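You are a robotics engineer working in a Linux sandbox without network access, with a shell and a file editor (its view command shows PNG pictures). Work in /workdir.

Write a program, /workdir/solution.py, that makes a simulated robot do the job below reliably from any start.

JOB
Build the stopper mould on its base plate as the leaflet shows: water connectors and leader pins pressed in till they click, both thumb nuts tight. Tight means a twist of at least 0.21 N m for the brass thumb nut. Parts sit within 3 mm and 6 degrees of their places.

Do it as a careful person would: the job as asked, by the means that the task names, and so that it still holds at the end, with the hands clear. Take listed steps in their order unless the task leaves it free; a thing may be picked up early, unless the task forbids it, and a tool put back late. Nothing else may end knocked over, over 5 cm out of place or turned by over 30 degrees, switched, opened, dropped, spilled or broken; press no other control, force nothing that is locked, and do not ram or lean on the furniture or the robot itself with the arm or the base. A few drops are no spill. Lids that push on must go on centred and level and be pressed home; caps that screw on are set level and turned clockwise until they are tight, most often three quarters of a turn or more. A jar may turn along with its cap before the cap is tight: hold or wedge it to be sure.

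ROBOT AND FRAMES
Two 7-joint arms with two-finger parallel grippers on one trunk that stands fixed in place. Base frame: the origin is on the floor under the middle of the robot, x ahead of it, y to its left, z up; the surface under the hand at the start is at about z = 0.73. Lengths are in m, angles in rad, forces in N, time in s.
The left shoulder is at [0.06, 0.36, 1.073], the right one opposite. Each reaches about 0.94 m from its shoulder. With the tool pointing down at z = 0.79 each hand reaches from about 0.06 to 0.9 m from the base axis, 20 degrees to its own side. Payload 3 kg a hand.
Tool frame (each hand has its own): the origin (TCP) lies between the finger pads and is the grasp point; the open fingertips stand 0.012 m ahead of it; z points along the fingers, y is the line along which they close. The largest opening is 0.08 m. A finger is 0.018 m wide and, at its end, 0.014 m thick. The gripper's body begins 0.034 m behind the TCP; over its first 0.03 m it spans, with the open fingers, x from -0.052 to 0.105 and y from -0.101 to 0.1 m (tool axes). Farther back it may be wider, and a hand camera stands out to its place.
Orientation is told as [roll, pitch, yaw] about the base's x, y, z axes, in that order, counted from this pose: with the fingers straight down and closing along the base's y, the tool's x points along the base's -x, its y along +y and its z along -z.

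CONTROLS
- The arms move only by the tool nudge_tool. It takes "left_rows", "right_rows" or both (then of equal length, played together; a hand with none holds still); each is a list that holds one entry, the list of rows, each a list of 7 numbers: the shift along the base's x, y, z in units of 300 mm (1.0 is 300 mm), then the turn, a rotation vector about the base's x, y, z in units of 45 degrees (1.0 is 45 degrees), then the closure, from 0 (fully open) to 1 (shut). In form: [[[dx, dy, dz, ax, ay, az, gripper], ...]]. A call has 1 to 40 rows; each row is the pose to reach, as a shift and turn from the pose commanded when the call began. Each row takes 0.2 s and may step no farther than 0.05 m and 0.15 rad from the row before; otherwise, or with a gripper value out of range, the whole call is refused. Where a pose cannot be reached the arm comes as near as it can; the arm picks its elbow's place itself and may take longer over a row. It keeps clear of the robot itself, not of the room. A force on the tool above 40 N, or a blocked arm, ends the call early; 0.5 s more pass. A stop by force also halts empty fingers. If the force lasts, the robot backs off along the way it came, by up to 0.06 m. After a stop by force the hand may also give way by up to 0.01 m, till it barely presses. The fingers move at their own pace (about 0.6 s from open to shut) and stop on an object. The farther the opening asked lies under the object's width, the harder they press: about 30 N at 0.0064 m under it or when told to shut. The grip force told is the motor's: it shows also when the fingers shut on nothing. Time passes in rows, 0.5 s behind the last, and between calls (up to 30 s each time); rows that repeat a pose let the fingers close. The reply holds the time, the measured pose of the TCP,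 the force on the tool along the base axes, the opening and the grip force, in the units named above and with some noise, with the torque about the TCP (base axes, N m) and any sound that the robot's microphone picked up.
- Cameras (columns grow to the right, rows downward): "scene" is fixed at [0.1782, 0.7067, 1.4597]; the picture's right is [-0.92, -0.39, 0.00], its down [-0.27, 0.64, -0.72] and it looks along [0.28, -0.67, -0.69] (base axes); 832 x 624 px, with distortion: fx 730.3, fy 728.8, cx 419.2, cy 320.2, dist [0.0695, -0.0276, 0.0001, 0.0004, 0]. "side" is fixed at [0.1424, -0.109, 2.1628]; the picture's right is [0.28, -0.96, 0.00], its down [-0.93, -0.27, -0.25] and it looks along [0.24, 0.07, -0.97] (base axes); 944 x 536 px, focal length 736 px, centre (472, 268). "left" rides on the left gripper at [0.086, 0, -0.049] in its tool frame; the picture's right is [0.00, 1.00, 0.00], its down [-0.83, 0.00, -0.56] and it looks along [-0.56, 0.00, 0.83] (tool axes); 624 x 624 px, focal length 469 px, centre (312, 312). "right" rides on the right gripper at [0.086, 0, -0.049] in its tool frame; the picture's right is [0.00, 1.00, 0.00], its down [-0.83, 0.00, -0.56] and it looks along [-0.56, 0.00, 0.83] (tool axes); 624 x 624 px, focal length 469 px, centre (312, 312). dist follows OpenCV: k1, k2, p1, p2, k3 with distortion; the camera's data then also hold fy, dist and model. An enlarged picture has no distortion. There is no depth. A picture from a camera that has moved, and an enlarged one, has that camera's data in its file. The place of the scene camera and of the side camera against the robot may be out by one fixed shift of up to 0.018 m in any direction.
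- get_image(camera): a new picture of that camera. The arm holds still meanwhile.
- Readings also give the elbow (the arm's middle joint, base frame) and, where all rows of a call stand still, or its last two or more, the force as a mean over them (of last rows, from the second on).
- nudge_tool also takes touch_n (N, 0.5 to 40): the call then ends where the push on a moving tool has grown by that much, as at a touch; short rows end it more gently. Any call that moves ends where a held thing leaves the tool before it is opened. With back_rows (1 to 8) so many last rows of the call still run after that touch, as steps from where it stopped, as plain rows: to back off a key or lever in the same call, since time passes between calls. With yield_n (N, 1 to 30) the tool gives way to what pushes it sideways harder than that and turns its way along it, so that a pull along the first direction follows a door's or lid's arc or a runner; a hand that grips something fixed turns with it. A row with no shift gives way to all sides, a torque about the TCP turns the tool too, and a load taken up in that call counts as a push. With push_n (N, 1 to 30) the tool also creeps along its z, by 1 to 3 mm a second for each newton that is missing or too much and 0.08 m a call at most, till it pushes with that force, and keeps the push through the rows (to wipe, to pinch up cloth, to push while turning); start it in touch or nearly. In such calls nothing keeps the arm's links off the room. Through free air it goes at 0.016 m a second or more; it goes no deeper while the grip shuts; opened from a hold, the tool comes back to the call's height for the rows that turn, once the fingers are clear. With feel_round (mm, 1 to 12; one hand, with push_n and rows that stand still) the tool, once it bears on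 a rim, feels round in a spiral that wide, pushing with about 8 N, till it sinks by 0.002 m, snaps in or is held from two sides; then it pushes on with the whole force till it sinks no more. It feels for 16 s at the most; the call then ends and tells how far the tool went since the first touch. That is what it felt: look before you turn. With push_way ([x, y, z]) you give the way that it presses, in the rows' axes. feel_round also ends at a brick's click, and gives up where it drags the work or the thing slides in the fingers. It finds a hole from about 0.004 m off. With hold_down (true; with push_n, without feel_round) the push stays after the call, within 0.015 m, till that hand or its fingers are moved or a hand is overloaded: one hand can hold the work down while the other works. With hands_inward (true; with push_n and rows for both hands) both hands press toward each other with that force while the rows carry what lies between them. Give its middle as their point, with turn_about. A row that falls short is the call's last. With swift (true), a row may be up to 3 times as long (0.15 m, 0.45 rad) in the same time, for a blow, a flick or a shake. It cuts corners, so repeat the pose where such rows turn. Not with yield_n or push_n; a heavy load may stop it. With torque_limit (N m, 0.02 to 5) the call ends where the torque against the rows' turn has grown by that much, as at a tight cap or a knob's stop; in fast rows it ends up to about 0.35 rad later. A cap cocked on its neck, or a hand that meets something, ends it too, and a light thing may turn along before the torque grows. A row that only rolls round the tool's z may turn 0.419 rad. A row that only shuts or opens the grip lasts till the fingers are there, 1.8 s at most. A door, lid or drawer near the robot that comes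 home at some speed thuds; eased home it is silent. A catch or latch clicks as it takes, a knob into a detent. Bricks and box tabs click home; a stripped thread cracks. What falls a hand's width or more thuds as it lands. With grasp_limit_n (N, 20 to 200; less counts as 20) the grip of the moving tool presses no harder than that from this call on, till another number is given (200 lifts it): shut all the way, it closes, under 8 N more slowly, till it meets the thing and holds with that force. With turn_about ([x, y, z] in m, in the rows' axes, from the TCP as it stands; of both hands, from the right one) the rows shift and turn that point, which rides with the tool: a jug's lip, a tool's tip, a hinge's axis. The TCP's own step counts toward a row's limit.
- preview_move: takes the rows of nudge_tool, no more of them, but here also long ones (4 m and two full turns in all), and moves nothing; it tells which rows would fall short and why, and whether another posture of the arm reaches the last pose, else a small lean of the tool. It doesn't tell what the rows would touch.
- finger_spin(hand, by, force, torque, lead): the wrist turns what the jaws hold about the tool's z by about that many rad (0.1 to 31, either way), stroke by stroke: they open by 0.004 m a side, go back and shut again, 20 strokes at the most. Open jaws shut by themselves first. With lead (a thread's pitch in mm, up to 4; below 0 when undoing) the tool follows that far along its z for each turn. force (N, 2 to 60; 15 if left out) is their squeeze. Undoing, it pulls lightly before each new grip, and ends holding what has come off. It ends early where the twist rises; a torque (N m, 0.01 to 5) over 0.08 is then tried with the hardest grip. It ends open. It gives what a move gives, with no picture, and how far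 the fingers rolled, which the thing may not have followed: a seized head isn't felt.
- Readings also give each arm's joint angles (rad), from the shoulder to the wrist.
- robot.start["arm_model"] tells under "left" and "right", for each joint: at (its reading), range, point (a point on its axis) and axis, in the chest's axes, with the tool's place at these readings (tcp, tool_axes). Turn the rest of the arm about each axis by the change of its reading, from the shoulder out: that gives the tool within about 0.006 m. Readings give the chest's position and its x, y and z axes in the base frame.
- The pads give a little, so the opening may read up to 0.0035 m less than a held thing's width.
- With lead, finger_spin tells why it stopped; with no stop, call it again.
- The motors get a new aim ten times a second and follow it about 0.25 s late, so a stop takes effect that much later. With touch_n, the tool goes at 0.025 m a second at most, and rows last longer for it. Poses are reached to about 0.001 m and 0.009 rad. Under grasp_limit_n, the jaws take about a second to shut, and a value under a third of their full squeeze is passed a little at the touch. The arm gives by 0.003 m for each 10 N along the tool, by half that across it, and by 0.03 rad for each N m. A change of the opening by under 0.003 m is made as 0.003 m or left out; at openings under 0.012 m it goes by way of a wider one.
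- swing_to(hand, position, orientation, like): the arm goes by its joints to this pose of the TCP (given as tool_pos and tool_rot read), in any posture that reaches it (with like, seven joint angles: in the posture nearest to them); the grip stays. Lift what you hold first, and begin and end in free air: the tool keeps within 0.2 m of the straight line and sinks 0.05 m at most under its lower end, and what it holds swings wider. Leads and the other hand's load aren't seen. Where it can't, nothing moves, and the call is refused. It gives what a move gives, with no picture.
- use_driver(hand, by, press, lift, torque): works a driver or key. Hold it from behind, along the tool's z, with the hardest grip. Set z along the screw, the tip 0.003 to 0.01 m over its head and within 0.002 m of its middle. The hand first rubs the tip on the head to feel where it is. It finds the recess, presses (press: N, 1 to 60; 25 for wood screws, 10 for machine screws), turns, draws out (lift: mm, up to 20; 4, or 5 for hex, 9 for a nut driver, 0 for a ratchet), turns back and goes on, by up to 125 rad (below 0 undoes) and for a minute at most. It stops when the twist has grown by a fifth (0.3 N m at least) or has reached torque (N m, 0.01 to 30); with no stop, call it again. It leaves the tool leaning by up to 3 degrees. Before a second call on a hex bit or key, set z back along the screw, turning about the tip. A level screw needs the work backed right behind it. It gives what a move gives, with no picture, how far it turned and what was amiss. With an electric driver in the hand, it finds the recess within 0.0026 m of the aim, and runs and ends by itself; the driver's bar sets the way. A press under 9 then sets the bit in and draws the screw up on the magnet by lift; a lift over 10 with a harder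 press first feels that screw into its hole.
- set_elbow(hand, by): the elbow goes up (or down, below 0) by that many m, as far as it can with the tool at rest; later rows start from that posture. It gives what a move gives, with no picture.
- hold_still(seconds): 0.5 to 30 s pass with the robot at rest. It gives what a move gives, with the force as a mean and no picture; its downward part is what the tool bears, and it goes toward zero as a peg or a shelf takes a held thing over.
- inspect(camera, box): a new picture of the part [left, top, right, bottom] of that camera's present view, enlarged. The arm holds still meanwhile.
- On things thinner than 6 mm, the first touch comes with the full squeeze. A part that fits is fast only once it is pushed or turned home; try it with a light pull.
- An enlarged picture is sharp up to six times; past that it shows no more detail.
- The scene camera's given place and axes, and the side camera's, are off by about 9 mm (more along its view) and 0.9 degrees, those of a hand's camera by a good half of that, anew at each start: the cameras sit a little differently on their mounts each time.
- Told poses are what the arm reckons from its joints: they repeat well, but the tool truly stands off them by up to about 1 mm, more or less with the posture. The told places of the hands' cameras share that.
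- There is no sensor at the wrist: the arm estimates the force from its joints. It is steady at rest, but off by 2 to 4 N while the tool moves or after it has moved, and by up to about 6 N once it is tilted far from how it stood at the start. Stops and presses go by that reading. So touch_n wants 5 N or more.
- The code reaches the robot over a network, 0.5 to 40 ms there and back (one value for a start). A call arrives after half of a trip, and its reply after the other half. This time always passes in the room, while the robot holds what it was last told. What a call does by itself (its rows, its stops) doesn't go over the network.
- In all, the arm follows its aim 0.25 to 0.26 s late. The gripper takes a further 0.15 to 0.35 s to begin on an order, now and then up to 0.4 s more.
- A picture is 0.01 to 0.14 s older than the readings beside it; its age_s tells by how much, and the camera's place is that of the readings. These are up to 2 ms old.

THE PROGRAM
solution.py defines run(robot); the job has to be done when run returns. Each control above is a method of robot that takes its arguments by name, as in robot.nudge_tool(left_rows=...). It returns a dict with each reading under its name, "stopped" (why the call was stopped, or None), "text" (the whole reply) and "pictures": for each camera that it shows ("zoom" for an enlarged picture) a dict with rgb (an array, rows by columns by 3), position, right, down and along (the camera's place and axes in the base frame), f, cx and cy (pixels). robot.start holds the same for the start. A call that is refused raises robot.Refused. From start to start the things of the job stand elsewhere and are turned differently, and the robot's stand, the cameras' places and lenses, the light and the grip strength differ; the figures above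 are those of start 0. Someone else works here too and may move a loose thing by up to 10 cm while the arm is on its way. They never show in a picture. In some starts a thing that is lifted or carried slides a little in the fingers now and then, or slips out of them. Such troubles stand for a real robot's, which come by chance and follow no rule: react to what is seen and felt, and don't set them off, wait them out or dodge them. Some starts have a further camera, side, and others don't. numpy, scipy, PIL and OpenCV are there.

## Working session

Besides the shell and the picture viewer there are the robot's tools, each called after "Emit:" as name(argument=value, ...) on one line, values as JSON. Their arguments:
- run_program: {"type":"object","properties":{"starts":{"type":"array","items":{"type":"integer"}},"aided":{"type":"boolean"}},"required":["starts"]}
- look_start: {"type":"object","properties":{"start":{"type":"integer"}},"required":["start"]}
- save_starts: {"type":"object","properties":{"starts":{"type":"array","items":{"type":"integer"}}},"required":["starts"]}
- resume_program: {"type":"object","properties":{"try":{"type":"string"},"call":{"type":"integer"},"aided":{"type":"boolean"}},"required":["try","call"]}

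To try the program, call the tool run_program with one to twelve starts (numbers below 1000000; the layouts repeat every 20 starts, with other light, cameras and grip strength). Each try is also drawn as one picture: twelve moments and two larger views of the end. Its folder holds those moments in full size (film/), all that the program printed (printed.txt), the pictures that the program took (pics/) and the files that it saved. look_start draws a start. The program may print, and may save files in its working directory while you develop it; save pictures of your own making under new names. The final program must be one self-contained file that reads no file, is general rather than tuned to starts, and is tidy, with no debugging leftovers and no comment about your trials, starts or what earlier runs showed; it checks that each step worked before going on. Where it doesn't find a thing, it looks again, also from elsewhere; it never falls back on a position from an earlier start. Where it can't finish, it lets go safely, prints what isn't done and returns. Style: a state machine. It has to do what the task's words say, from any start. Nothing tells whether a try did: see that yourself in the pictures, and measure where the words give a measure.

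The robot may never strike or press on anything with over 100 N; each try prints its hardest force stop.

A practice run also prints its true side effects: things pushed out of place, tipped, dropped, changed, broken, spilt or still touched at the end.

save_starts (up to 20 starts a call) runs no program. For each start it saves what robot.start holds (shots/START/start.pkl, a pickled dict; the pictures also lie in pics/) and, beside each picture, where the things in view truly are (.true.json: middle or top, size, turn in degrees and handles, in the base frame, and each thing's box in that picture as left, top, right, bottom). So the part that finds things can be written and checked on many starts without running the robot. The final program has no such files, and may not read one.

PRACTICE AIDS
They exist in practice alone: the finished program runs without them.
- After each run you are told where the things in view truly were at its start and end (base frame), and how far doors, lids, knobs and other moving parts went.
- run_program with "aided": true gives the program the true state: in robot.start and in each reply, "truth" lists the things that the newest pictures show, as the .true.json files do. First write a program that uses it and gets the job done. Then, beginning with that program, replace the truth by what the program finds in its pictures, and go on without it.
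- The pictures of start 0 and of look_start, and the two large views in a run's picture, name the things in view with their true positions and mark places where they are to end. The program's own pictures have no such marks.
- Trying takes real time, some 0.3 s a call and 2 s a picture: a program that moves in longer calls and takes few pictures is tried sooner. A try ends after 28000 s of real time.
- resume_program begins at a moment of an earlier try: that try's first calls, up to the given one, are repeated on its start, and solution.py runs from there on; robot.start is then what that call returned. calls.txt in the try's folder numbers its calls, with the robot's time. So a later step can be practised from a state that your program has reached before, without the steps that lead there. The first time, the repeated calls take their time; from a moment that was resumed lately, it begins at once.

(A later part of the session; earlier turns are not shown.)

```bash
cd /workdir && cat src/f_plan.py
```

```text
# ---------------------------------------------------------------- planning

LEANS = np.array([0, 15, -15, 30, -30]) * DEG
FINGER_ROOM = 4 * MM
CRUISE = 0.2


@dataclass(eq=False)
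class Hold:
    """A way to hold a part: the tool's pose in the part's frame, and the width between the pads."""

    tool: np.ndarray
    width: float
    cost: float = 0.0

    @property
    def opening(self):
        return min(self.width + 2 * FINGER_ROOM, WIDEST)


@dataclass(eq=False)
class Stance:
    """A hand at a part: its hold, where the part then is, and the arm's posture."""

    hand: Hand
    hold: Hold
    frame: np.ndarray
    posture: np.ndarray
    cost: float

    @property
    def tool(self):
        return self.frame @ self.hold.tool


def holds(thing, for_handover=False):
    """The ways to take a resting thing from above, cheapest first. Those for a handover leave its top free."""
    shape, frame, grip = thing.kind.shape, thing.frame, thing.kind.grip * MM
    surface = shape.surface()
    heights = carry(frame, surface)[:, 2]
    if thing.lies:
        centre = carry(frame, Z * (shape.height - grip - FINGERTIP if for_handover else shape.height / 2))
        depth = min(FINGERTIP, centre[2] - heights.min() - 1.5 * MM)
        yaw, leans = heading(frame, 2), LEANS[:3]
        ways = [(0, 0)] if for_handover else [(0, 0), (180, 0), *itertools.product((90, -90), (0, 4, -4))]
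    else:
        centre, depth = np.r_[thing.middle[:2], heights.max() - grip / 2], grip / 2
        yaw, leans = heading(frame), LEANS
        ways = [(0, 0)] if isinstance(shape, Turned) else [
            (turn, x) for turn, half in zip((0, 90), shape.half) for x in (0, 12, -12, 25, -25, 40, -40)
            if abs(x) * MM < 0.65 * half]
    found = []
    for (turn, x), lean in itertools.product(ways, leans):
        rise = 9 * MM * abs(np.sin(lean)) - depth * (1 - np.cos(lean))
        tool = (inverse(frame) @ shift(*centre) @ spin(Z, yaw + turn * DEG)
                @ tool_down((x * MM, 0, rise), 0, lean) @ shift(z=depth - FINGERTIP))
        between = carry(inverse(tool), surface)
        width = np.ptp(between[(np.abs(between[:, 0]) < 9 * MM) & (between[:, 2] < FINGERTIP), 1])
        if width < WIDEST - 2 * FINGER_ROOM:
            found.append(Hold(tool, width, abs(lean) / (12 * DEG) + abs(x) / 12 + (thing.lies and turn % 180 != 0)))
    return sorted(found, key=lambda hold: hold.cost)


def twins(kind, frame):
    """The poses in which a resting part would look the same."""
    thing = Thing(kind, frame)
    if thing.lies:
        return [frame, thing.turned(np.pi)] if kind.shape.reversible else [frame]
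    count = 2 if isinstance(kind.shape, Block) else 18
    return [frame @ spin(Z, 2 * np.pi * i / count) for i in range(count)]


def room(tool, opening, cloud):
    """How far the hand's body and its fingers keep from a cloud of points."""
    boxes = hand_boxes(opening).astype(np.float32)
    local = carry(inverse(tool), cloud).astype(np.float32)
    local = local[np.all((local > [-0.08, -0.12, -0.3]) & (local < [0.13, 0.12, 0.03]), axis=1)]
    beyond = np.maximum(np.abs(local[:, None] - boxes.mean(axis=1)) - np.ptp(boxes, axis=1) / 2, 0)
    distances = np.sqrt(np.einsum("pbk,pbk->pb", beyond, beyond).min(axis=0, initial=1))
    return distances[:len(BODY_BOXES)].min(), distances[len(BODY_BOXES):].min()


def meeting_turn(kind, giving, taking):
    """The turn about a part's axis that gives a second hand's hold most room beside the first, or None."""
    giver = np.vstack([Block((high - low) / MM).surface() + (low + high) / 2 - Z * abs(high - low) / 2
                       for low, high in np.sort(hand_boxes(giving.width), axis=1)])
    giver = carry(giving.tool, giver)
    turns = [spin(Z, angle * DEG) for angle in range(0, 360, 180 if isinstance(kind.shape, Block) else 90)]
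    rooms = np.array([room(turn @ taking.tool, taking.opening, giver) for turn in turns])
    merits = np.where((rooms > [6 * MM, MM]).all(axis=1), rooms[:, 0], 0)
    return turns[merits.argmax()] if merits.any() else None


class Site:
    """What is known of the bench: the assembly, the loose things and the clutter."""

    def __init__(self, base):
        self.base = base
        self.level = base[2, 3] - BASE_PLATE.shape.height
        self.slab = Thing(BASE_PLATE, base @ Assembly.SLAB[1])
        self.built, self.things = [], []
        self.clutter = np.zeros((0, 3))
        self.setbacks = []
        self.area = None

    @property
    def assembly(self):
        return Assembly([(step.kind.shape, step.place) for step in self.built])

    def solids(self, without=None):
        """Everything whose shape is known, as (shape, pose)."""
        return ([(shape, self.base @ frame) for shape, frame in self.assembly.members]
                + [(thing.kind.shape, thing.frame) for thing in self.things if thing is not without])

    def missing(self):
        """The kinds of which fewer are known than there are."""
        known = [each.kind for each in (*self.built, *self.things)]
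        return [kind for kind in (*PARTS, PIN_RACK, LONG_RACK) if known.count(kind) < kind.count]

    def update(self, views, any_attitude):
        """Forgets the things that the views no longer bear out, and looks for the missing ones."""
        for thing in list(self.things):
            others = self.solids(thing)
            corners = carry(thing.frame, thing.kind.shape.corners(0))
            clear = [view for view in views if view.shows(corners, others).mean() > 0.7]
            if clear:
                self.things.remove(thing)
                seen = settle(thing, clear, 4 * MM, others)
                self.things += [seen] if seen.score > PLAUSIBLE else []
        placed = [self.slab] + [Thing(step.kind, self.base @ step.place) for step in self.built]
        overview = Overview(views, self.level)
        for attitudes in (False, True)[:1 + any_attitude]:
            kinds = [kind for kind in self.missing() if attitudes or kind is not EJECTOR_PIN]
            self.things += overview.find(kinds, placed + self.things, attitudes)
            for rack, pocket in itertools.product([thing for thing in self.things if thing.kind is PIN_RACK], PIN_POCKETS):
                pin = Thing(EJECTOR_PIN, rack.frame @ pocket)
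                if EJECTOR_PIN in self.missing() and not any(
                        thing.kind is EJECTOR_PIN and overlap(pin, thing) for thing in self.things):
                    pin = settle(pin, views, 2 * MM, [(rack.kind.shape, rack.frame)])
                    self.things += [pin] if pin.score > PLAUSIBLE else []

    def base_in(self, view, step, frame):
        """The base plate's pose as one view has it; the step's part at its pose is in the way."""
        ways = freedoms([(X, MM), (Y, MM), (Z, 0.5 * MM)], [(Z, 0.003)])
        return fit(self.assembly, self.base, [view], ways, 2 * MM, [(step.kind.shape, frame)],
                   carry(self.base, step.place[:3, 3]))

    def seating(self, step, view):
        """The step's part as a view shows it on its guides, and its height above its place."""
        shape = step.kind.shape
        base = self.base_in(view, step, self.base @ step.place)
        others = [(member, base @ frame) for member, frame in self.assembly.members]
        seat = base @ step.place

        def merit(frame):
            return support(shape, frame, [view], 0.5 * MM, others)[0] - 0.05 * (frame[2, 3] - seat[2, 3] > 2 * MM)

        ways = freedoms([(X, 0.3 * MM), (Y, 0.3 * MM), (Z, MM)], [(X, 0.02), (Y, 0.02), (Z, 0.01)])
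        found = max((fit(shape, seat @ shift(z=rise * MM), [view], ways, 2 * MM, others)
                     for rise in range(0, int(step.mouth - step.z) + 3, 3)), key=merit)
        dev_view("check", view, [(shape, found)], f"score {merit(found):.2f} shift {(found[:3, 3] - seat[:3, 3]) * 1e3} tilt {gap(found, seat)[1] / DEG:.1f} base {(seat - self.base @ step.place)[:3, 3] * 1e3}", others)  # DEV
        return Thing(step.kind, self.base @ inverse(base) @ found, merit(found)), found[2, 3] - seat[2, 3]

    def add_clutter(self, points):
        """Takes in points seen on other things, with the columns under them."""
        cell = 8 * MM
        columns = [points[points[:, 2] > self.level + drop] - Z * drop for drop in np.arange(0, 0.1, cell)]
        self.clutter = np.unique(np.rint(np.vstack([self.clutter, *columns]) / cell), axis=0) * cell

    def cloud(self, without=None):
        return np.vstack([self.clutter] + [carry(frame, shape.surface()) for shape, frame in self.solids(without)])

    def cruise(self, start, end, hang=0.0):
        """The height at which the tool passes over everything between two poses."""
        cloud = self.cloud()
        a, way = start[:2, 3], end[:2, 3] - start[:2, 3]
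        along = np.clip((cloud[:, :2] - a) @ way / (way @ way + 1e-9), 0, 1)
        near = np.linalg.norm(cloud[:, :2] - a - along[:, None] * way, axis=1) < 0.16
        return max(cloud[near, 2].max(initial=0) + 0.05 + hang, self.level + CRUISE)

    def free_spots(self, thing):
        """Roomy places on the bench for a thing, the best first."""
        low, high = self.area.min(axis=0), self.area.max(axis=0)
        spots = np.array([spot for spot in itertools.product(*map(np.arange, low, high, (0.015, 0.015)))
                          if cv2.pointPolygonTest(self.area, spot, True) > 0.02])
        space = cKDTree(self.cloud(thing)[:, :2]).query(spots)[0] - np.abs(thing.kind.shape.half).max()
        merit = np.minimum(space, 0.05) - 0.06 * np.linalg.norm(spots - thing.middle[:2], axis=1)
        chosen = []
        for i in np.argsort(-merit):
            if space[i] > 0 and len(chosen) < 6 and all(np.linalg.norm(spots[i] - s) > 0.05 for s in chosen):
                chosen.append(spots[i])
        return chosen


class Planner:
    """Chooses hands, holds and postures that keep clear of everything on the site."""

    def __init__(self, site, hands):
        self.site, self.hands = site, hands

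    def stances(self, kind, hold, frame, cloud, rises=(0.0,)):
        """For each hand the best stance at a part, if need be some way above its pose."""
        cloud = cloud[np.linalg.norm(cloud[:, :2] - frame[:2, 3], axis=1) < 0.24]
        best = {}
        for twin in twins(kind, frame):
            for rise in rises:
                tool = shift(z=rise) @ twin @ hold.tool
                body, fingers = room(tool, hold.opening, cloud)
                if body > 3 * MM and fingers > 0.5 * MM:
                    break
            else:
                continue
            cost = rise / (10 * MM) + 2 * max(1 - body / (15 * MM), 0) + 3 * max(1 - fingers / (5 * MM), 0)
            for hand in self.hands:
                if hand in best and best[hand].cost <= cost:
                    continue
                posture = hand.arm.solve(tool)
                if posture is None or hand.arm.follow(raised(tool, self.site.level + CRUISE + 0.04), posture) is None:
                    continue
                total = cost + 2 * hand.arm.strain(posture) + 4 * sum(
                    side == hand.side and np.less(gap(tool, failed), (0.02, 0.25)).all()
                    for side, failed in self.site.setbacks)
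                if hand not in best or total < best[hand].cost:
                    best[hand] = Stance(hand, hold, shift(z=rise) @ twin, posture, total)
        return best

    def placings(self, step, hold, cloud):
        """The stances that bring a part to its place, or so far onto its guides that it slides down them."""
        rises = np.arange(0, step.mouth - step.z - 6 if step.finish == "lay" else 0, 2) * MM
        return self.stances(step.kind, hold, self.site.base @ step.place, cloud, rises if len(rises) else (0.0,))

    def direct(self, thing, step, cloud):
        """The stances for taking an upright part and placing it with the same hand."""
        best, lowest = None, np.inf
        for hold in holds(thing):
            if hold.cost + 1.5 > lowest:
                break
            takings = self.stances(thing.kind, hold, thing.frame, cloud)
            placings = self.placings(step, hold, cloud) if takings else {}
            for hand in takings.keys() & placings.keys():
                cost = hold.cost + takings[hand].cost + placings[hand].cost
                if cost < lowest:
                    best, lowest = (takings[hand], placings[hand]), cost
        return best, lowest

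    def via_handover(self, thing, step, cloud):
        """The stances for taking a part with one hand and placing it with the other."""
        best, lowest, placings = None, np.inf, {}
        upright = [hold for hold in holds(Thing(thing.kind, pose())) if hold.tool[2, 2] < -0.999]
        for hold in holds(thing, True):
            if hold.cost + 1.5 > lowest:
                break
            for taking in self.stances(thing.kind, hold, thing.frame, cloud).values():
                other = next((other for other in upright if meeting_turn(thing.kind, hold, other) is not None), None)
                if other is not None and other not in placings:
                    placings[other] = self.placings(step, other, cloud)
                for placing in placings.get(other, {}).values():
                    cost = 1 + hold.cost + other.cost + taking.cost + placing.cost
                    if placing.hand is not taking.hand and cost < lowest:
                        best, lowest = (taking, placing), cost
        return best, lowest

    def meeting(self, giver, giving, taker, taking):
        """The pose of a part at which two hands hold it with ease; their tools are given in its frame."""
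        apart = unit(giving[:3, 2] - taking[:3, 2])
        options = []
        for roll in np.arange(12) * np.pi / 6:
            frame = (shift(0.45, 0, self.site.level + 0.28) @ spin(Y, roll)
                     @ pose(align(apart, -giver.sign * Y)) @ shift(*-giving[:3, 3]))
            tools = frame @ giving, frame @ taking
            postures = [hand.arm.solve(tool) if tool[2, 2] < 0.1 else None for hand, tool in zip((giver, taker), tools)]
            if all(posture is not None for posture in postures):
                options.append((giver.arm.strain(postures[0]) + taker.arm.strain(postures[1]), frame))
        if not options:
            raise Trouble("the hands cannot meet")
        return min(options, key=lambda option: option[0])[1]

    def plan(self, thing, step, without=None):
        """The stances for taking and for placing a thing, or None, and their cost."""
        cloud = self.site.cloud(without or thing)
        return self.direct(thing, step, cloud) if thing.stands else self.via_handover(thing, step, cloud)

    def resting(self, thing, hold, hand, step):
        """The stance that sets a held thing down on a free spot where it is easy to take again."""
        cloud, best, lowest = self.site.cloud(thing), None, np.inf
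        foot = np.r_[thing.middle[:2], carry(thing.frame, thing.kind.shape.corners(0))[:, 2].min()]
        for spot in self.site.free_spots(thing):
            for yaw in np.arange(8 if thing.lies else 4 if thing.has_heading else 1) * np.pi / 4:
                frame = shift(*spot, self.site.level) @ spin(Z, yaw) @ shift(*-foot) @ thing.frame
                stance = self.stances(thing.kind, hold, frame, cloud).get(hand)
                if stance is not None and stance.cost < lowest:
                    cost = stance.cost + self.plan(Thing(thing.kind, frame), step, thing)[1]
                    if cost < lowest:
                        best, lowest = stance, cost
            if best is not None:
                break
        return best

    def aside(self, thing, step):
        """The stances for first moving a thing to a better spot."""
        cloud, takings = self.site.cloud(thing), []
        for hold in holds(thing):
            takings += self.stances(thing.kind, hold, thing.frame, cloud).values()
        for taking in sorted(takings, key=lambda stance: stance.cost + stance.hold.cost)[:3]:
            placing = self.resting(thing, taking.hold, taking.hand, step)
            if placing is not None:
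                return taking, placing
        return None
```

```bash
cd /workdir && cat src/g_build.py
```

```text
# ---------------------------------------------------------------- the job

LOOKOUTS = ((0.36, 0.08), (0.36, -0.15), (0.36, 0.3), (0.55, 0.08), (0.55, -0.15), (0.25, 0.08))
CALIBRATION_VIEWS = (((-0.03, 0.06), 0, (25, 15)), ((0.03, -0.06), 0, (-10, 5, 20)), ((0, 0.02), 70, (10, 0)),
                     ((0, -0.03), -90, (-5, 5)), ((0, 0.03), -90, (30, 20)), ((0.02, 0), -165, (15, 5)))
SURVEY_STATIONS = ((0.06, 0.12, 10), (0.06, 0.38, 10), (-0.14, 0.38, 20), (-0.14, 0.12, 20))
LOOK_GAP = 0.07
HOVER_GAP = 0.014
ASIDE_AIMS = np.array([(0, 0), (1.3, 0), (-1.3, 0), (0, 1.3), (0, -1.3), (2.6, 0), (-2.6, 0)])
SHORT_OF_HOME = {"lay": 2.5 * MM, "press": 8 * MM, "screw": 14 * MM}
SEATED = 2.8 * MM
SURE = 0.6
NUT_GRIP = 6.5 * MM
PITCH = 1.5 * MM
TWIST = 0.3
ATTEMPTS = 8


class Builder:
    """The state machine. Each state is a method that returns the next one."""

    def __init__(self, robot):
        self.robot = robot
        self.hands = [Hand(robot, side) for side in ("left", "right")]
        self.site = self.planner = None
        self.thing = self.taking = self.placing = None
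        self.carrier = self.held = self.rest = None
        self.moving_aside = False
        self.last_seen = self.left_to_go = None
        self.attempts = self.misses = self.surveys = 0

    def run(self, state):
        while state is not None:
            try:
                checkpoint(self, state)  # DEV
                state = state()
            except (Trouble, self.robot.Refused) as trouble:
                print(f"{state.__name__}: {trouble}")
                state = self.recover

    @property
    def step(self):
        return STEPS[len(self.site.built)]

    # ------------------------------------------------------------ getting about

    def other(self, hand):
        return self.hands[hand is self.hands[0]]

    def park(self, hand):
        if gap(hand.aim, hand.home)[0] > 0.01:
            if self.site is not None:
                self.rise(hand, self.site.cruise(hand.aim, hand.home))
            hand.swing(hand.home)

    def rise(self, hand, height):
        if hand.aim[2, 3] < height - 0.01:
            hand.move(raised(hand.aim, height))

    def travel(self, hand, goal, posture=None, hang=0.0):
        """Goes up, across and comes to rest above a goal."""
        self.park(self.other(hand))
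        height = self.site.cruise(hand.aim, goal, hang)
        self.rise(hand, height)
        hand.swing(raised(goal, height), posture)

    def glance(self, hand, tools):
        """A picture from the first of some poses that the arm reaches with ease, or None."""
        for tool in tools:
            posture = hand.arm.solve(tool)
            if posture is not None and hand.arm.strain(posture) < 2.5:
                try:
                    hand.swing(tool, posture)
                    return hand.look()
                except Trouble as trouble:
                    print(trouble)
        return None

    def glance_down(self, hand, x, y, height, lean=20):
        return self.glance(hand, [camera_at(np.array([x, y, height]), 0, (lean + more) * DEG)
                                  for more in (0, -10, 10, -20)])

    # ------------------------------------------------------------ states: finding things

    def locate_base(self):
        """Finds the base plate and, from it, how each camera sits on its hand."""
        base = None
        for x, y in LOOKOUTS:
            hand = self.hands[y < 0]
            self.park(self.other(hand))
            view = self.glance_down(hand, x, y, 1.2 - 0.03 * self.attempts)
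            base = view and find_ports(view, 0.746)
            if base is not None:
                break
        else:
            raise Trouble("the base plate is not to be seen")
        middle = carry(base, Y * Assembly.SLAB[1][1, 3])
        views = {}
        for hand in self.hands:
            self.park(self.other(hand))
            found = [self.glance(hand, [looking_at(middle + [x, y * hand.sign, 0], 0.31 + 0.02 * self.attempts,
                                                   yaw * hand.sign * DEG, lean * DEG) for lean in leans])
                     for (x, y), yaw, leans in CALIBRATION_VIEWS]
            views[hand] = [view for view in found if view]
        result = calibrate(views, base)
        if result is None:
            raise Trouble("too few pictures show the base plate clearly")
        self.site = Site(result[0])
        self.last_seen = self.site.slab.middle
        self.planner = Planner(self.site, self.hands)
        for hand, mount in result[1].items():
            hand.mount = mount
        return self.survey

    def survey(self):
        """Looks over the whole bench, and maps the parts and whatever else stands there."""
        site = self.site
        x, y = site.base[:2, 3] + 0.06 * min(self.surveys, 1) * np.array([np.cos(self.surveys), np.sin(2 * self.surveys)])
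        pairs = []
        for hand in sorted(self.hands, key=lambda each: gap(each.aim, each.home)[0] < 0.01):
            self.park(self.other(hand))
            self.rise(hand, site.level + CRUISE)
            for dx, dy, lean in SURVEY_STATIONS:
                pair = [self.glance_down(hand, x + dx + step, y + (dy + step) * hand.sign, site.level + 0.36, lean)
                        for step in (0, 0.04)]
                pairs.append([view for view in pair if view])
        site.update(sum(pairs, []), any_attitude=self.surveys > 0)
        if self.surveys == 0:
            site.area = cv2.convexHull(np.vstack([thing.footprint() for thing in (site.slab, *site.things)]))[:, 0]
            for pair in pairs:
                if len(pair) == 2:
                    site.add_clutter(relief(*pair, site.level, site.solids()))
        self.surveys += 1
        dev_survey(self, pairs)  # DEV
        return self.survey if site.missing() and self.surveys == 1 else self.choose

    def search(self):
        """Looks again around the place where something went amiss."""
        site = self.site
        x, y = self.last_seen[:2]
        hand = self.hands[int(y < site.base[1, 3])]
        self.park(self.other(hand))
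        self.rise(hand, site.level + CRUISE + 0.03)
        views = [self.glance_down(hand, x + dx, y + dy, site.level + 0.34) for dx, dy in ((-0.1, -0.05), (-0.04, 0.05))]
        if any(views):
            site.update([view for view in views if view], any_attitude=True)
        dev_survey(self, views)  # DEV
        return self.survey if self.step.kind in site.missing() else self.choose

    # ------------------------------------------------------------ states: getting hold of a part

    def choose(self):
        """Chooses the part for the next step and how to handle it."""
        if len(self.site.built) == len(STEPS):
            return self.finish
        things = [thing for thing in self.site.things if thing.kind is self.step.kind]
        if not things:
            raise Trouble(f"no {self.step.kind.name} is to be seen")
        (stances, _), self.thing = min(((self.planner.plan(thing, self.step), thing) for thing in things),
                                       key=lambda option: option[0][1])
        self.last_seen = self.thing.middle
        self.moving_aside = stances is None
        if self.moving_aside:
            stances = self.planner.aside(self.thing, self.step)
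        if stances is None:
            raise Trouble(f"there is no way to take the {self.thing.kind.name}")
        self.taking, self.placing = stances
        return self.take

    def sight(self, hand):
        """Looks at the chosen part from close by, and returns how its pose is to be corrected."""
        thing = self.thing
        view = hand.look(thing.middle, 0.035) if thing.lies else hand.look()
        seen = settle(thing, [view], 4 * MM, self.site.solids(thing))
        dev_view("take", view, [(thing.kind.shape, seen.frame)], f"score {seen.score:.2f} moved {(seen.middle - thing.middle) * 1e3} turn {gap(seen.frame, thing.frame)[1] / DEG:.1f}")  # DEV
        if seen.score < PLAUSIBLE:
            self.site.things.remove(thing)
            raise Trouble(f"the {thing.kind.name} is not where it was")
        return seen.frame @ inverse(thing.frame)

    def take(self):
        """Looks at the part from close by, grips it and lifts it."""
        thing, stance = self.thing, self.taking
        hand = stance.hand
        above = shift(z=LOOK_GAP) @ stance.tool
        self.travel(hand, above, stance.posture)
        hand.opening = stance.hold.opening
        hand.move(above)
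        change = self.sight(hand)
        thing.frame, tool = change @ thing.frame, change @ stance.tool
        if np.greater(gap(tool, stance.tool), (5 * MM, 8 * DEG)).any():
            return self.choose
        hand.move(shift(z=LOOK_GAP - 0.01) @ tool)
        self.site.things.remove(thing)
        hand.move(tool, stride=5 * MM, touch_n=8)
        hand.grip(0)
        self.check_grip(hand, stance.hold)
        self.carrier, self.held, self.rest = hand, inverse(hand.tool) @ change @ stance.frame, change @ stance.frame
        hand.move(shift(z=0.03) @ hand.aim, stride=8 * MM)
        self.check_grip(hand, stance.hold)
        return self.set_aside if self.moving_aside else self.carry_over if thing.stands else self.hand_over

    def check_grip(self, hand, hold):
        if not -4.5 * MM < hand.width - hold.width < 2 * MM:
            raise Trouble(f"the {hand.side} hand does not hold the {self.thing.kind.name} as it should")

    @property
    def hang(self):
        """How far the held part may reach below the tool."""
        return np.linalg.norm(carry(self.held, self.thing.kind.shape.corners(0)) * [0.3, 0.3, 1], axis=1).max()

    def find_held(self, views):
        """Finds how the part sits in the fingers, and returns its pose."""
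        tool, shape = self.carrier.tool, self.thing.kind.shape
        found, score = find_in_fingers(shape, tool @ self.held, tool, views)
        dev_view("held", views[0], [(shape, found)], f"score {score:.2f} shift {((inverse(tool) @ found)[:3, 3] - self.held[:3, 3]) * 1e3} turn {rotation_vector((inverse(tool) @ found)[:3, :3] @ self.held[:3, :3].T) / DEG}")  # DEV
        if score < PLAUSIBLE:
            raise Trouble(f"the {self.thing.kind.name} is not to be made out between the fingers")
        self.held = inverse(tool) @ found
        return found

    def release(self):
        """Lets go and draws the fingers up."""
        hand, self.carrier = self.carrier, None
        hand.grip(hand.width + 2 * FINGER_ROOM + MM)
        hand.move(shift(z=LOOK_GAP) @ hand.aim, stride=0.01)

    def set_aside(self):
        """Sets the part down on a free spot."""
        hand, thing = self.carrier, Thing(self.thing.kind, self.rest)
        stance = self.placing if self.moving_aside else self.planner.resting(
            thing, Hold(inverse(self.held), hand.width), hand, self.step)
        if stance is None:
            raise Trouble(f"there is no room to set the {thing.kind.name} down")
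        self.travel(hand, stance.tool, stance.posture, self.hang)
        hand.move(shift(z=0.04) @ stance.tool)
        hand.glide(shift(z=-MM) @ stance.tool, stride=2 * MM, touch_n=6)
        self.check_grip(hand, stance.hold)
        self.release()
        self.site.things.append(Thing(thing.kind, stance.frame))
        return self.choose

    def hand_over(self):
        """Passes a part that did not stand upright to the other hand, which takes it by its top."""
        giver, taker, hold = self.carrier, self.placing.hand, self.placing.hold
        turn = meeting_turn(self.thing.kind, self.taking.hold, hold)
        meeting = self.planner.meeting(giver, inverse(self.held), taker, turn @ hold.tool)
        self.travel(giver, meeting @ inverse(self.held), hang=self.hang)
        self.check_grip(giver, self.taking.hold)
        taker.opening = hold.opening + 4 * MM
        taker.swing(meeting @ turn @ hold.tool @ shift(z=-0.15))
        taker.move(taker.aim @ shift(z=0.1))
        frame = self.find_held([taker.look(), giver.look()]) @ turn
        taker.move(frame @ hold.tool @ shift(z=-0.035))
        taker.move(frame @ hold.tool, stride=4 * MM, touch_n=8)
        taker.grip(0)
        self.check_grip(taker, hold)
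        self.carrier, self.held, self.rest = taker, inverse(taker.tool) @ frame, pose()
        giver.grip(self.taking.hold.opening + 4 * MM)
        giver.move(giver.aim @ shift(z=-0.12))
        self.check_grip(taker, hold)
        return self.carry_over

    # ------------------------------------------------------------ states: putting a part in

    def hover(self, tool):
        """The pose above a placing one at which the part is a little over what guides it."""
        mouth = self.site.base[2, 3] + self.step.mouth * MM
        return shift(z=mouth + HOVER_GAP - (tool @ self.held)[2, 3]) @ tool

    def carry_over(self):
        """Brings the part over its place."""
        hand, stance = self.carrier, self.placing
        hover = self.hover(stance.tool)
        self.travel(hand, hover, stance.posture, self.hang + 0.03)
        if not hand.glide(hover, stride=5 * MM, touch_n=8):
            hand.back_off(Z * 0.02)
        self.check_grip(hand, stance.hold)
        return self.insert

    def insert(self):
        """Lines the part up by sight and lowers it. After a miss it aims a little to one side."""
        site, step, hand, stance = self.site, self.step, self.carrier, self.placing
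        view = hand.look()
        found = self.find_held([view])
        if np.greater(gap(inverse(self.held), stance.hold.tool), (4 * MM, 4 * DEG)).any():
            self.placing = self.planner.placings(step, Hold(inverse(self.held), stance.hold.width), site.cloud()).get(hand)
            return self.carry_over if self.placing else self.set_aside
        base = site.base if isinstance(step.kind.shape, Block) else site.base_in(view, step, found)
        aside = spin(Z, heading(hand.aim))[:3, :2] @ ASIDE_AIMS[self.misses % len(ASIDE_AIMS)] * MM
        goal = shift(*aside) @ base @ inverse(site.base) @ stance.frame @ inverse(self.held)
        hand.move(self.hover(goal))
        hand.glide(shift(z=-MM) @ goal, stride=3 * MM, touch_n=10)
        self.check_grip(hand, stance.hold)
        self.left_to_go = hand.tool[2, 3] - goal[2, 3]
        print(f"    short {self.left_to_go * 1e3:.1f}")  # DEV
        if self.left_to_go < SHORT_OF_HOME[step.finish]:
            return getattr(self, step.finish)
        self.misses += 1
        hand.move(self.hover(hand.aim), stride=5 * MM)
        if self.misses % len(ASIDE_AIMS) == 0:
            raise Trouble(f"the {step.kind.name} does not go in")
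        return self.insert

    def lay(self):
        self.release()
        return self.check

    def press(self):
        """Presses the part in till it clicks; the arm's give makes the force."""
        hand = self.carrier
        home = shift(z=-self.left_to_go) @ hand.aim
        for beyond in (8 * MM, 12 * MM):
            hand.glide(shift(z=-beyond) @ home, stride=MM, pause=2, touch_n=34)
            clicked = hand.reply.get("heard")
            hand.back_off(Z * (hand.tool[2, 3] - hand.aim[2, 3]))
            if clicked:
                break
        self.release()
        return self.check

    def screw(self):
        """Runs the nut down its rod and tightens it, with the fingertips just above the leader pins."""
        hand, self.carrier = self.placing.hand, None
        nut = self.site.base @ self.step.place @ shift(z=self.step.kind.shape.height)
        tool = tool_down(nut[:3, 3] + Z * (FINGERTIP - NUT_GRIP), heading(hand.aim @ DOWNWARD))
        hand.grip(2 * self.step.kind.shape.half[0] + 3 * FINGER_ROOM)
        for _ in range(12):
            hand.move(shift(z=self.left_to_go) @ tool)
            angle = np.clip(2 * np.pi * self.left_to_go / PITCH + 2, 5, 16)
            self.left_to_go = max(self.left_to_go - PITCH * hand.twirl(angle, TWIST, PITCH) / (2 * np.pi), 0)
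            if "twist" in (hand.reply["stopped"] or ""):
                break
        else:
            raise Trouble("the thumb nut does not come tight")
        hand.move(shift(z=LOOK_GAP) @ hand.aim)
        return self.check

    def check(self):
        """Sees whether the part sits at its place, if need be from another side too."""
        site, step, hand = self.site, self.step, self.placing.hand
        self.last_seen = carry(site.base, step.place[:3, 3])
        found, height = site.seating(step, hand.look())
        for yaw in (40, -40):
            if found.score < SURE or height > SEATED:
                self.rise(hand, site.level + CRUISE)
                view = self.glance(hand, [looking_at(found.middle, 0.26, yaw * DEG, lean * DEG) for lean in (-10, 5)])
                if view is not None:
                    found, height = max((found, height), site.seating(step, view), key=lambda option: option[0].score)
        if found.score < PLAUSIBLE:
            raise Trouble(f"the {step.kind.name} is not at its place")
        if height > SEATED:
            site.things.append(found)
            raise Trouble(f"the {step.kind.name} sits {height / MM:.0f} mm too high")
        site.built.append(step)
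        self.attempts = self.misses = 0
        return self.choose

    # ------------------------------------------------------------ states: trouble and the end

    def recover(self):
        """Frees the hands after a trouble, and goes on from what they then hold."""
        self.attempts += 1
        if self.attempts > ATTEMPTS:
            return self.finish
        if self.site is None:
            return self.locate_base
        if self.carrier is not None:
            self.carrier.grip(0)
            if self.carrier.width < 2 * MM:
                self.last_seen, self.carrier = self.carrier.tool[:3, 3], None
        for hand in self.hands:
            if hand is not self.carrier:
                hand.withdraw()
        if self.carrier is None:
            return self.search
        if self.moving_aside or self.placing is None or self.attempts % 2 == 0:
            return self.set_aside
        return self.carry_over if self.carrier is self.placing.hand else self.hand_over

    def finish(self):
        """Puts down what is still held, takes the hands away and tells how far the job got."""
        try:
            if self.carrier is not None:
                self.set_aside()
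            for hand in self.hands:
                self.park(hand)
        except (Trouble, self.robot.Refused) as trouble:
            print(f"finish: {trouble}")
        undone = STEPS[len(self.site.built) if self.site else 0:]
        print("Not done: " + ", ".join(step.kind.name for step in undone) if undone else "The mould is built.")
        return None


def run(robot):
    builder = Builder(robot)
    builder.run(builder.locate_base)
```

```bash
cd /workdir && cat src/c_vision.py && cat src/d_find.py
```

```text
# ---------------------------------------------------------------- vision

LUMA_CHROMA = np.array([[0.3, 0.5, 0.2], [0.7, -0.7, 0.0], [0.4, 0.4, -0.8]], np.float32)
HUES = {"red": (2, 14), "copper": (20, 13), "brass": (43, 13), "yellow": (50, 12),
        "green": (135, 30), "blue": (216, 24)}
DARKS = {"black": 0.95, "jet": 0.6}


def sample(image, pixels, mode=cv2.INTER_LINEAR):
    pixels = np.atleast_3d(pixels).astype(np.float32)
    return cv2.remap(image, pixels[..., 0], pixels[..., 1], mode)


def structure(image, blur):
    """The structure tensor (xx, xy, yy) of a picture's colour gradient."""
    image = cv2.GaussianBlur(image @ LUMA_CHROMA.T, (0, 0), blur)
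    dx, dy = cv2.Scharr(image, -1, 1, 0) / 32, cv2.Scharr(image, -1, 0, 1) / 32
    return np.dstack([(dx * dx).sum(2), (dx * dy).sum(2), (dy * dy).sum(2)])


class View:
    """One picture of a hand's camera. 'screens' are the (shape, pose) that stand in its way."""

    def __init__(self, picture, mount, white, screens=()):
        axes = np.c_[picture["right"], picture["down"], picture["along"]]
        self.told = pose(Rotation.from_matrix(axes).as_matrix(), picture["position"])
        self.camera = self.told @ mount
        self.focal = picture["f"]
        self.centre = np.array([picture["cx"], picture["cy"]]) - 0.5
        self.image = picture["rgb"].astype(np.float32) / white.astype(np.float32)
        self.size = np.array(self.image.shape[1::-1])
        self.level = np.median(self.image)
        self.tensor = structure(self.image, 0.7)
        self.faint = max(2.5, 3 * np.sqrt(np.median(self.tensor[..., 0] + self.tensor[..., 2])))
        self.screens = list(screens)

    @property
    def eye(self):
        return self.camera[:3, 3]

    def project(self, points):
        local = (points - self.eye) @ self.camera[:3, :3]
        return self.centre + self.focal * local[..., :2] / np.maximum(local[..., 2:], 0.01)

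    def on_level(self, pixels, height):
        rays = np.insert((pixels - self.centre) / self.focal, 2, 1, axis=-1) @ self.camera[:3, :3].T
        return self.eye + rays * (height - self.eye[2]) / np.minimum(rays[..., 2:], -0.05)

    def shows(self, points, others=()):
        """Which points lie in the picture with nothing in front of them."""
        pixels = self.project(points)
        shown = np.all((pixels > 5) & (pixels < self.size - 6), axis=1)
        for shape, frame in (*self.screens, *others):
            if shown.any():
                local = inverse(frame)
                shown[shown] = ~shape.hides(carry(local, points[shown]), carry(local, self.eye))
        return shown

    def edges_of(self, shape, frame, others=()):
        """A shape's edge points in this view, with their pixels and normals."""
        edges = shape.edges(carry(inverse(frame), self.eye))
        points = carry(frame, edges[:, :3])
        shown = self.shows(points, others)
        points, tangents = points[shown], edges[shown, 3:] @ frame[:3, :3].T
        pixels = self.project(points)
        along = unit(self.project(points + 1e-4 * tangents) - pixels)
        return points, pixels, np.c_[along[:, 1], -along[:, 0]]

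    def edge_strength(self, pixels, normals, offsets):
        """How clearly (0 to 1) an edge of the right direction shows at offsets along each normal."""
        tensor = sample(self.tensor, pixels[:, None] + normals[:, None] * offsets[:, None], cv2.INTER_CUBIC)
        nx, ny = normals.T[:, :, None]
        across = tensor[..., 0] * nx ** 2 + 2 * tensor[..., 1] * nx * ny + tensor[..., 2] * ny ** 2
        strength = np.sqrt(np.maximum(4 * across - 3 * (tensor[..., 0] + tensor[..., 2]), 0))
        return strength / (strength + self.faint)

    def outline(self, shape, frame, margin):
        """The convex polygon that a shape, grown by a margin, covers in the picture."""
        return cv2.convexHull(self.project(carry(frame, shape.corners(margin))).astype(np.float32))[:, 0]

    def colour_at(self, colour, pixels):
        return colour_match(colour, sample(self.image, np.clip(pixels, 0, self.size - 1)[None]), self.level)[0]

    def scale(self, point):
        """Pixels for each metre at a point."""
        return self.focal / max((point - self.eye) @ self.camera[:3, 2], 0.02)


class EdgeSearch:
    """The edges that a view shows near a shape's expected ones."""

    def __init__(self, view, shape, frame, reach, others=()):
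        self.view = view
        self.points, self.pixels, self.normals = view.edges_of(shape, frame, others)
        self.scale = view.scale(frame[:3, 3])
        self.reach = max(reach * self.scale, 2.0)
        offsets = np.arange(-np.ceil(self.reach) - 1, np.ceil(self.reach) + 1.1, 0.5 if self.reach < 12 else 1)
        if not len(self.points):
            self.peaks = self.places = np.zeros((0, 1))
            return
        strength = view.edge_strength(self.pixels, self.normals, offsets)
        before, at, after = strength[:, :-2], strength[:, 1:-1], strength[:, 2:]
        self.peaks = np.where((at >= before) & (at > after) & (at > 0.35), at, 0)
        self.places = offsets[1:-1] + (offsets[1] - offsets[0]) * np.clip(
            0.5 * (before - after) / np.minimum(before - 2 * at + after, -1e-6), -1, 1)

    def match(self, expected, width):
        """For each point the offset of the likeliest edge, and its weight."""
        weights = self.peaks ** 2 * np.exp(-0.5 * ((self.places - expected[:, None]) / width) ** 2)
        best = np.arange(len(weights)), weights.argmax(axis=1)
        return self.places[best], weights[best]

    def slopes(self, origin):
        """How each point's offset changes as the shape shifts and turns about an origin."""
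        turn = self.view.camera[:3, :3]
        depth = (self.points - self.view.eye) @ turn[:, 2]
        forward = -np.sum((self.pixels - self.view.centre) * self.normals, axis=1)
        by_shift = np.c_[self.normals * self.view.focal, forward] / depth[:, None] @ turn.T
        return np.hstack([by_shift, np.cross(self.points - origin, by_shift)])


def freedoms(shifts=(), turns=()):
    """Ways in which a pose may be off, from (direction, how much) pairs."""
    return np.array([[*np.multiply(*s), 0, 0, 0] for s in shifts] + [[0, 0, 0, *np.multiply(*t)] for t in turns]).T


def fit(shape, frame, views, ways, reach, others=(), pivot=None):
    """Moves a shape, in the given ways, till its edges lie on those of the views."""
    pivot = frame[:3, 3] if pivot is None else pivot
    amounts = np.zeros(ways.shape[1])

    def moved():
        twist = ways @ amounts
        return pose(rotation(twist[3:]), pivot + twist[:3]) @ shift(*-pivot) @ frame

    for span in (reach, reach / 2, reach / 4):
        searches = [EdgeSearch(view, shape, moved(), span, others) for view in views]
        searches = [(s, s.slopes(pivot) @ ways) for s in searches if len(s.points) > 5]
        start = amounts.copy()
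        for narrowing in (0.7, 0.5, 0.35, 0.25, 0.2):
            normal, gradient = np.eye(len(amounts)), -amounts
            for search, slopes in searches:
                expected = slopes @ (amounts - start)
                width = max(search.reach * narrowing, 1.0)
                found, weights = search.match(expected, width)
                weighted = slopes.T * weights / (4 * width ** 2)
                normal = normal + weighted @ slopes
                gradient = gradient + weighted @ (found - expected)
            amounts = amounts + np.linalg.solve(normal, gradient)
    return moved()


def support(shape, frame, views, tolerance, others=()):
    """The share of a shape's edges that the views bear out, and how many points say so."""
    weights = [np.zeros(0)]
    for view in views:
        search = EdgeSearch(view, shape, frame, 2 * tolerance, others)
        if len(search.points):
            weights.append(search.match(np.zeros(len(search.points)), max(tolerance * search.scale, 0.8))[1])
    weights = np.concatenate(weights)
    return np.minimum(weights / 0.5, 1).sum() / (len(weights) + 5), len(weights)


def colour_match(colour, rgb, level):
    """How well (0 to 1) white-balanced pixels suit a named colour."""
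    hue, saturation, value = np.moveaxis(cv2.cvtColor(np.atleast_3d(rgb), cv2.COLOR_RGB2HSV), -1, 0)
    chroma = saturation * value / level
    if colour in DARKS:
        return np.clip(2.5 * (1 - value / level / DARKS[colour]), 0, 1) * (chroma < 0.2)
    if colour == "steel":
        return np.clip((value / level - 0.4) / 0.3, 0, 1) * (saturation < 0.2)
    if colour == "cream":
        return (value > level) * (saturation < 0.4) * 1.0
    middle, spread = HUES[colour]
    off = np.abs((hue - middle + 180) % 360 - 180) / spread
    match = np.clip(2 - 1.3 * off, 0, 1) * np.clip((saturation - 0.15) / 0.15, 0, 1) * np.clip(chroma / 0.15, 0, 1)
    return np.maximum(match, 0.45 * (value > 225)) if colour in ("brass", "copper") else match


def paint_match(kind, frame, views, others=()):
    """How well the worst of a thing's colours shows where it should, less how its main one shows around it."""
    shares, around = [], [np.zeros(1)]
    for colour, low, high in kind.paint:
        matches = []
        for view in views:
            points = carry(frame, kind.shape.skin(carry(inverse(frame), view.eye), low * MM, high * MM))
            points = points[view.shows(points, others)]
            if len(points):
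                matches.append(view.colour_at(colour, view.project(points)))
        if matches:
            shares.append(np.concatenate(matches).mean())
    for view in views if kind.paint[0][0] != "steel" else ():
        around.append(view.colour_at(kind.paint[0][0], trace(view.outline(kind.shape, frame, 6 * MM), 3)))
    return min(shares, default=0.0) - np.concatenate(around).mean()


def find_ports(view, height):
    """The base plate's pose from its blue and red rings, or None."""
    rings = []
    for colour in ("blue", "red"):
        mask = colour_match(colour, cv2.GaussianBlur(view.image, (0, 0), 0.8), view.level) > 0.4
        found = []
        for contour in cv2.findContours(mask.astype(np.uint8), cv2.RETR_EXTERNAL, cv2.CHAIN_APPROX_NONE)[0]:
            points = view.on_level(contour[:, 0].astype(float), height)
            radii = np.linalg.norm(points - points.mean(axis=0), axis=1)
            if 10 * MM < radii.mean() < 16 * MM and radii.std() < 1.5 * MM:
                found.append(points.mean(axis=0))
        rings.append(found)
    blue_port, red_port = Assembly.PORTS
    for blue, red in itertools.product(*rings):
        if abs(np.linalg.norm(blue - red) - np.linalg.norm(blue_port - red_port)) < 6 * MM:
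            turn = rotation(Z * np.arctan2(*(blue - red)[1::-1]))
            return pose(turn, (blue + red) / 2) @ shift(*-(blue_port + red_port) / 2)
    return None


def calibrate(views, base):
    """Finds the base plate's pose and how each camera sits on its mount.

    'views' holds for each hand its pictures of the plate. Returns the pose and the mounts."""
    shape = Assembly()
    spread = np.array([0.02, 0.02, 0.01, 0.05] + [0.005, 0.005, 0.005, 0.01, 0.01, 0.01] * len(views))

    def apply(values):
        mounts = {}
        for side, six in zip(views, values[4:].reshape(-1, 6)):
            mounts[side] = pose(rotation(six[3:]), six[:3])
            for view in views[side]:
                view.camera = view.told @ mounts[side]
        return shift(*values[:3]) @ base @ spin(Z, values[3]), mounts

    def misfit(values):
        frame = apply(values)[0]
        return np.concatenate([weights * np.sum((view.project(carry(frame, points)) - pixels) * normals, axis=1)
                               for view, points, pixels, normals, weights in marks] + [values / spread])

    marks = []
    for view in itertools.chain(*views.values()):
        rough = find_ports(view, base[2, 3])
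        rough = base if rough is None or gap(rough, base)[0] > 0.04 else rough
        anyhow = freedoms([(axis, 0.01) for axis in (X, Y, Z)], [(axis, 0.03) for axis in (X, Y, Z)])
        frame = fit(shape, fit(shape, rough, [view], anyhow, 8 * MM), [view], anyhow, 3 * MM)
        if support(shape, frame, [view], 0.5 * MM)[0] > 0.45:
            search = EdgeSearch(view, shape, frame, MM)
            offsets, weights = search.match(np.zeros(len(search.points)), 1.0)
            marks.append((view, carry(inverse(frame), search.points),
                          search.pixels + search.normals * offsets[:, None], search.normals, weights / 8))
    if any(sum(mark[0] in own for mark in marks) < 4 for own in views.values()):
        return None
    return apply(least_squares(misfit, np.zeros(len(spread)), x_scale=spread).x)



# ---------------------------------------------------------------- finding things

PLAUSIBLE = 0.4


class Overview:
    """Several views of the bench, laid together as if seen from straight above."""

    STEP = 1.5 * MM

    def __init__(self, views, level):
        eyes = np.array([view.eye[:2] for view in views])
        self.views, self.level, self.low = views, level, eyes.min(axis=0) - [0.15, 0.22]
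        self.size = tuple(np.ceil((eyes.max(axis=0) + [0.3, 0.22] - self.low) / self.STEP).astype(int))
        cells = np.dstack(np.meshgrid(*map(np.arange, self.size))) * self.STEP + self.low
        points = np.insert(cells, 2, level, axis=-1)
        self.sheets = []
        for view in views:
            seen = view.shows(points[::4, ::4].reshape(-1, 3)).reshape(points[::4, ::4].shape[:2])
            seen = cv2.erode(cv2.resize(seen.astype(np.float32), self.size), np.ones((5, 5)))
            image = sample(cv2.GaussianBlur(view.image, (0, 0), 0.8), view.project(points))
            xx, xy, yy = np.moveaxis(structure(image, 0.6), -1, 0)
            strength = np.sqrt(xx + yy) + 1e-3
            edges = np.dstack([xx - yy, 2 * xy]) / (strength * (strength + 3 * view.faint))[..., None]
            self.sheets.append((view, np.dstack([edges * seen[..., None], seen]), image))

    def layer(self, height, colour):
        """Edge directions and one colour's presence at a height above the bench."""
        total = np.zeros((*self.size[::-1], 4), np.float32)
        for view, edges, image in self.sheets:
            ratio = 1 - height / (view.eye[2] - self.level)
            warp = np.c_[np.eye(2) * ratio, (view.eye[:2] - self.low) / self.STEP * (1 - ratio)]
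            paint = colour_match(colour, image, view.level) * edges[..., 2]
            total += cv2.warpAffine(np.dstack([edges, paint]).astype(np.float32), warp, self.size)
        return total[..., [0, 1, 3]] / np.maximum(total[..., 2:3], 1)

    def guesses(self, kind, attitude, count, known):
        """The poses at which the outline and colour of a resting thing suit the bench best."""
        shape = kind.shape
        rest = shape.attitudes()[attitude]
        above = carry(inverse(rest), Z * 5.0)
        edges = shape.edges(above)
        points, tangents = carry(rest, edges[:, :3]), edges[:, 3:] @ rest[:3, :3].T
        upper = points[:, 2] > carry(rest, Z * shape.half)[2] - MM
        points, tangents = points[upper], tangents[upper]
        colour, low, high = kind.paint[0]
        skin = carry(rest, shape.skin(above, low * MM, high * MM))
        around = np.insert(trace(Thing(kind, rest).footprint(5 * MM), 2 * MM), 2, 0, axis=1)
        radius = np.linalg.norm(around, axis=1).max()
        reach = int(radius / self.STEP) + 3
        layer = cv2.copyMakeBorder(self.layer(np.median(points[:, 2]), colour), *[reach] * 4, cv2.BORDER_CONSTANT)
        if isinstance(shape, Block):
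            yaws = np.linspace(0, np.pi, int(np.pi * radius / (4 * MM)), endpoint=False)
        else:
            layer[..., 2] -= long_patches(layer[..., 2], int(1.3 * reach))
            yaws = np.arange(24) * np.pi / 12 if attitude == "lying" else [0.0]
        best, best_yaw = np.full(self.size[::-1], -1.0), np.zeros(self.size[::-1])
        for yaw in yaws:
            template = np.zeros((2 * reach + 1, 2 * reach + 1, 3), np.float32)
            doubled = 2 * (np.arctan2(tangents[:, 1], tangents[:, 0]) + yaw)
            directions = -np.c_[np.cos(doubled), np.sin(doubled), 0 * doubled] * (1 - tangents[:, 2:] ** 2)
            for marks, values in ((points, directions), (skin, 0.5 * Z), (around, -0.6 * Z)):
                cells = np.rint(carry(spin(Z, yaw), marks) / self.STEP).astype(int) + reach
                np.add.at(template, (cells[:, 1], cells[:, 0]), values / len(marks))
            score = cv2.matchTemplate(layer, cv2.GaussianBlur(template, (0, 0), 0.7), cv2.TM_CCORR)
            best_yaw[score > best] = yaw
            best = np.maximum(best, score)
        for thing in known:
            cv2.fillConvexPoly(best, np.rint((thing.footprint(2 * MM) - self.low) / self.STEP).astype(np.int32), -1)
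        rows, columns = np.nonzero((best == cv2.dilate(best, np.ones((9, 9)))) & (best > 0.15))
        return [shift(*self.low + self.STEP * np.array([columns[i], rows[i]]), self.level)
                @ spin(Z, best_yaw[rows[i], columns[i]]) @ rest for i in np.argsort(-best[rows, columns])[:count]]

    def find(self, kinds, known, upset):
        """The missing things of these kinds: the best options that overlap nothing."""
        things = list(known)

        def missing(kind):
            return kind.count - sum(thing.kind is kind for thing in things)

        for large in (True, False):
            options = [settle(Thing(kind, frame), self.views)
                       for kind in kinds if isinstance(kind.shape, Block) == large and missing(kind) > 0
                       for attitude in kind.shape.attitudes() if (attitude != kind.rests) == upset or kind is EJECTOR_PIN
                       for frame in self.guesses(kind, attitude, missing(kind) + (2 if large else 8), things)]
            for option in sorted(options, key=lambda thing: -thing.score):
                if (option.score > PLAUSIBLE and missing(option.kind) > 0
                        and not any(overlap(option, thing) for thing in things)):
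                    things.append(option)
            self.opts = getattr(self, 'opts', []) + options  # DEV
        return things[len(known):]


def long_patches(image, reach):
    """The part of an image's brightness that belongs to patches at least twice this long."""
    opened = []
    for angle in np.arange(8) * np.pi / 8:
        end = np.rint(reach * np.array([np.cos(angle), np.sin(angle)])).astype(int)
        kernel = cv2.line(np.zeros((2 * reach + 1,) * 2, np.uint8), reach - end, reach + end, 1)
        opened.append(cv2.morphologyEx(image, cv2.MORPH_OPEN, kernel))
    return np.max(opened, axis=0)


def settle(thing, views, reach=5 * MM, others=()):
    """Fits a resting thing to the views and scores it. One that lies is tried both ways round."""
    shape, middle = thing.kind.shape, thing.middle
    views = sorted((view for view in views if view.shows(middle[None])[0]),
                   key=lambda view: np.linalg.norm(view.eye - middle))[:4]
    ways = freedoms([(X, reach), (Y, reach)], [(Z, 0.15 if thing.has_heading else 0)])
    found = []
    for yaw in (0, np.pi) if thing.lies and not shape.reversible else (0,):
        frame = fit(shape, thing.turned(yaw), views, ways, reach, others, middle)
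        score = support(shape, frame, views, 0.7 * MM, others)[0]
        found.append(Thing(thing.kind, frame, score * np.clip(0.2 + 2 * paint_match(thing.kind, frame, views, others), 0, 1)))
    return max(found, key=lambda option: option.score)


def find_in_fingers(shape, frame, tool, views):
    """The pose of a held part, which may have slid or swung between the pads, and its score."""
    x, y, z = tool[:3, :3].T
    ways = freedoms([(x, 1.5 * MM), (y, MM), (z, 1.5 * MM)], [(x, 0.01), (y, 0.04), (z, 0.01)])

    def merit(option, tolerance=0.4 * MM):
        distance, angle = gap(option, frame)
        return support(shape, option, views, tolerance)[0] - 6 * distance - 0.15 * angle

    slides = itertools.product(np.arange(-9, 10, 3) * MM, np.arange(-6, 13, 3) * MM, np.arange(-32, 33, 4) * DEG)
    starts = [tool @ shift(dx, 0, dz) @ spin(Y, swing) @ inverse(tool) @ frame for dx, dz, swing in slides]
    starts = [frame, *sorted(starts, key=lambda option: -merit(option, 1.2 * MM))[:16]]
    near, *far = (fit(shape, start, views, ways, 3 * MM, pivot=tool[:3, 3]) for start in starts)
    far = max(far, key=merit)
    found = far if merit(far) > merit(near) + 0.1 else near
    return found, support(shape, found, views, 0.4 * MM)[0]


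def overlap(a, b):
    """Whether two things take up the same part of the bench."""
    first, second = a.footprint(-1.5 * MM), b.footprint(-1.5 * MM)
    sides = np.vstack([np.roll(first, 1, axis=0) - first, np.roll(second, 1, axis=0) - second])
    normals = np.array([sides[:, 1], -sides[:, 0]])
    first, second = first @ normals, second @ normals
    return np.all((first.max(axis=0) > second.min(axis=0)) & (second.max(axis=0) > first.min(axis=0)))


def relief(view, partner, level, solids):
    """Points on whatever else stands about, from two pictures taken a little apart."""
    def detail(source):
        grey = cv2.pyrDown(source.image.mean(axis=2))
        return grey - cv2.GaussianBlur(grey, (0, 0), 3)

    def lens(source):
        return np.array([[source.focal, 0, source.centre[0]], [0, source.focal, source.centre[1]], [0, 0, 2]]) / 2

    def window(image):
        return cv2.blur(image, (7, 7))

    first, second = detail(view), detail(partner)
    between = inverse(partner.camera) @ view.camera
    step = 2 / (view.focal * np.linalg.norm(between[:3, 3]))
    nearness = np.arange(0.7, 7.5, step)
    energy = window(first * first)
    likeness = []
    for value in nearness:
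        warp = lens(partner) @ (between[:3, :3] + value * np.outer(between[:3, 3], Z)) @ np.linalg.inv(lens(view))
        warped = cv2.warpPerspective(second, warp, first.shape[::-1], flags=cv2.WARP_INVERSE_MAP | cv2.INTER_LINEAR)
        likeness.append(2 * window(first * warped) / (energy + window(warped * warped) + 2))
    likeness = np.array(likeness)
    best = likeness[1:-1].argmax(axis=0) + 1
    before, at, after = np.take_along_axis(likeness, best + np.array([-1, 0, 1])[:, None, None], 0)
    rival = np.where(np.abs(np.arange(len(nearness))[:, None, None] - best) > 2, likeness, -1).max(axis=0)
    fine = np.clip(0.5 * (before - after) / np.minimum(before - 2 * at + after, -1e-6), -0.5, 0.5)
    pixels = 2 * np.dstack(np.meshgrid(*map(np.arange, first.shape[::-1])))
    rays = np.insert((pixels - view.centre) / view.focal, 2, 1, axis=-1)
    points = carry(view.camera, rays / (nearness[best] + fine * step)[..., None])
    smooth = np.abs(best - cv2.medianBlur(best.astype(np.uint8), 9)) <= 1
    sure = ((at > 0.75) & (at > rival + 0.12) & smooth & (points[..., 2] > level + 14 * MM)).astype(np.uint8)
    for shape, frame in (*view.screens, *solids):
        cv2.fillConvexPoly(sure, np.rint(view.outline(shape, frame, 12 * MM) / 2).astype(np.int32), 0)
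    _, patches, facts, _ = cv2.connectedComponentsWithStats(cv2.morphologyEx(sure, cv2.MORPH_OPEN, np.ones((3, 3))))
    return points[(patches > 0) & (facts[patches, cv2.CC_STAT_AREA] > 300)]
```

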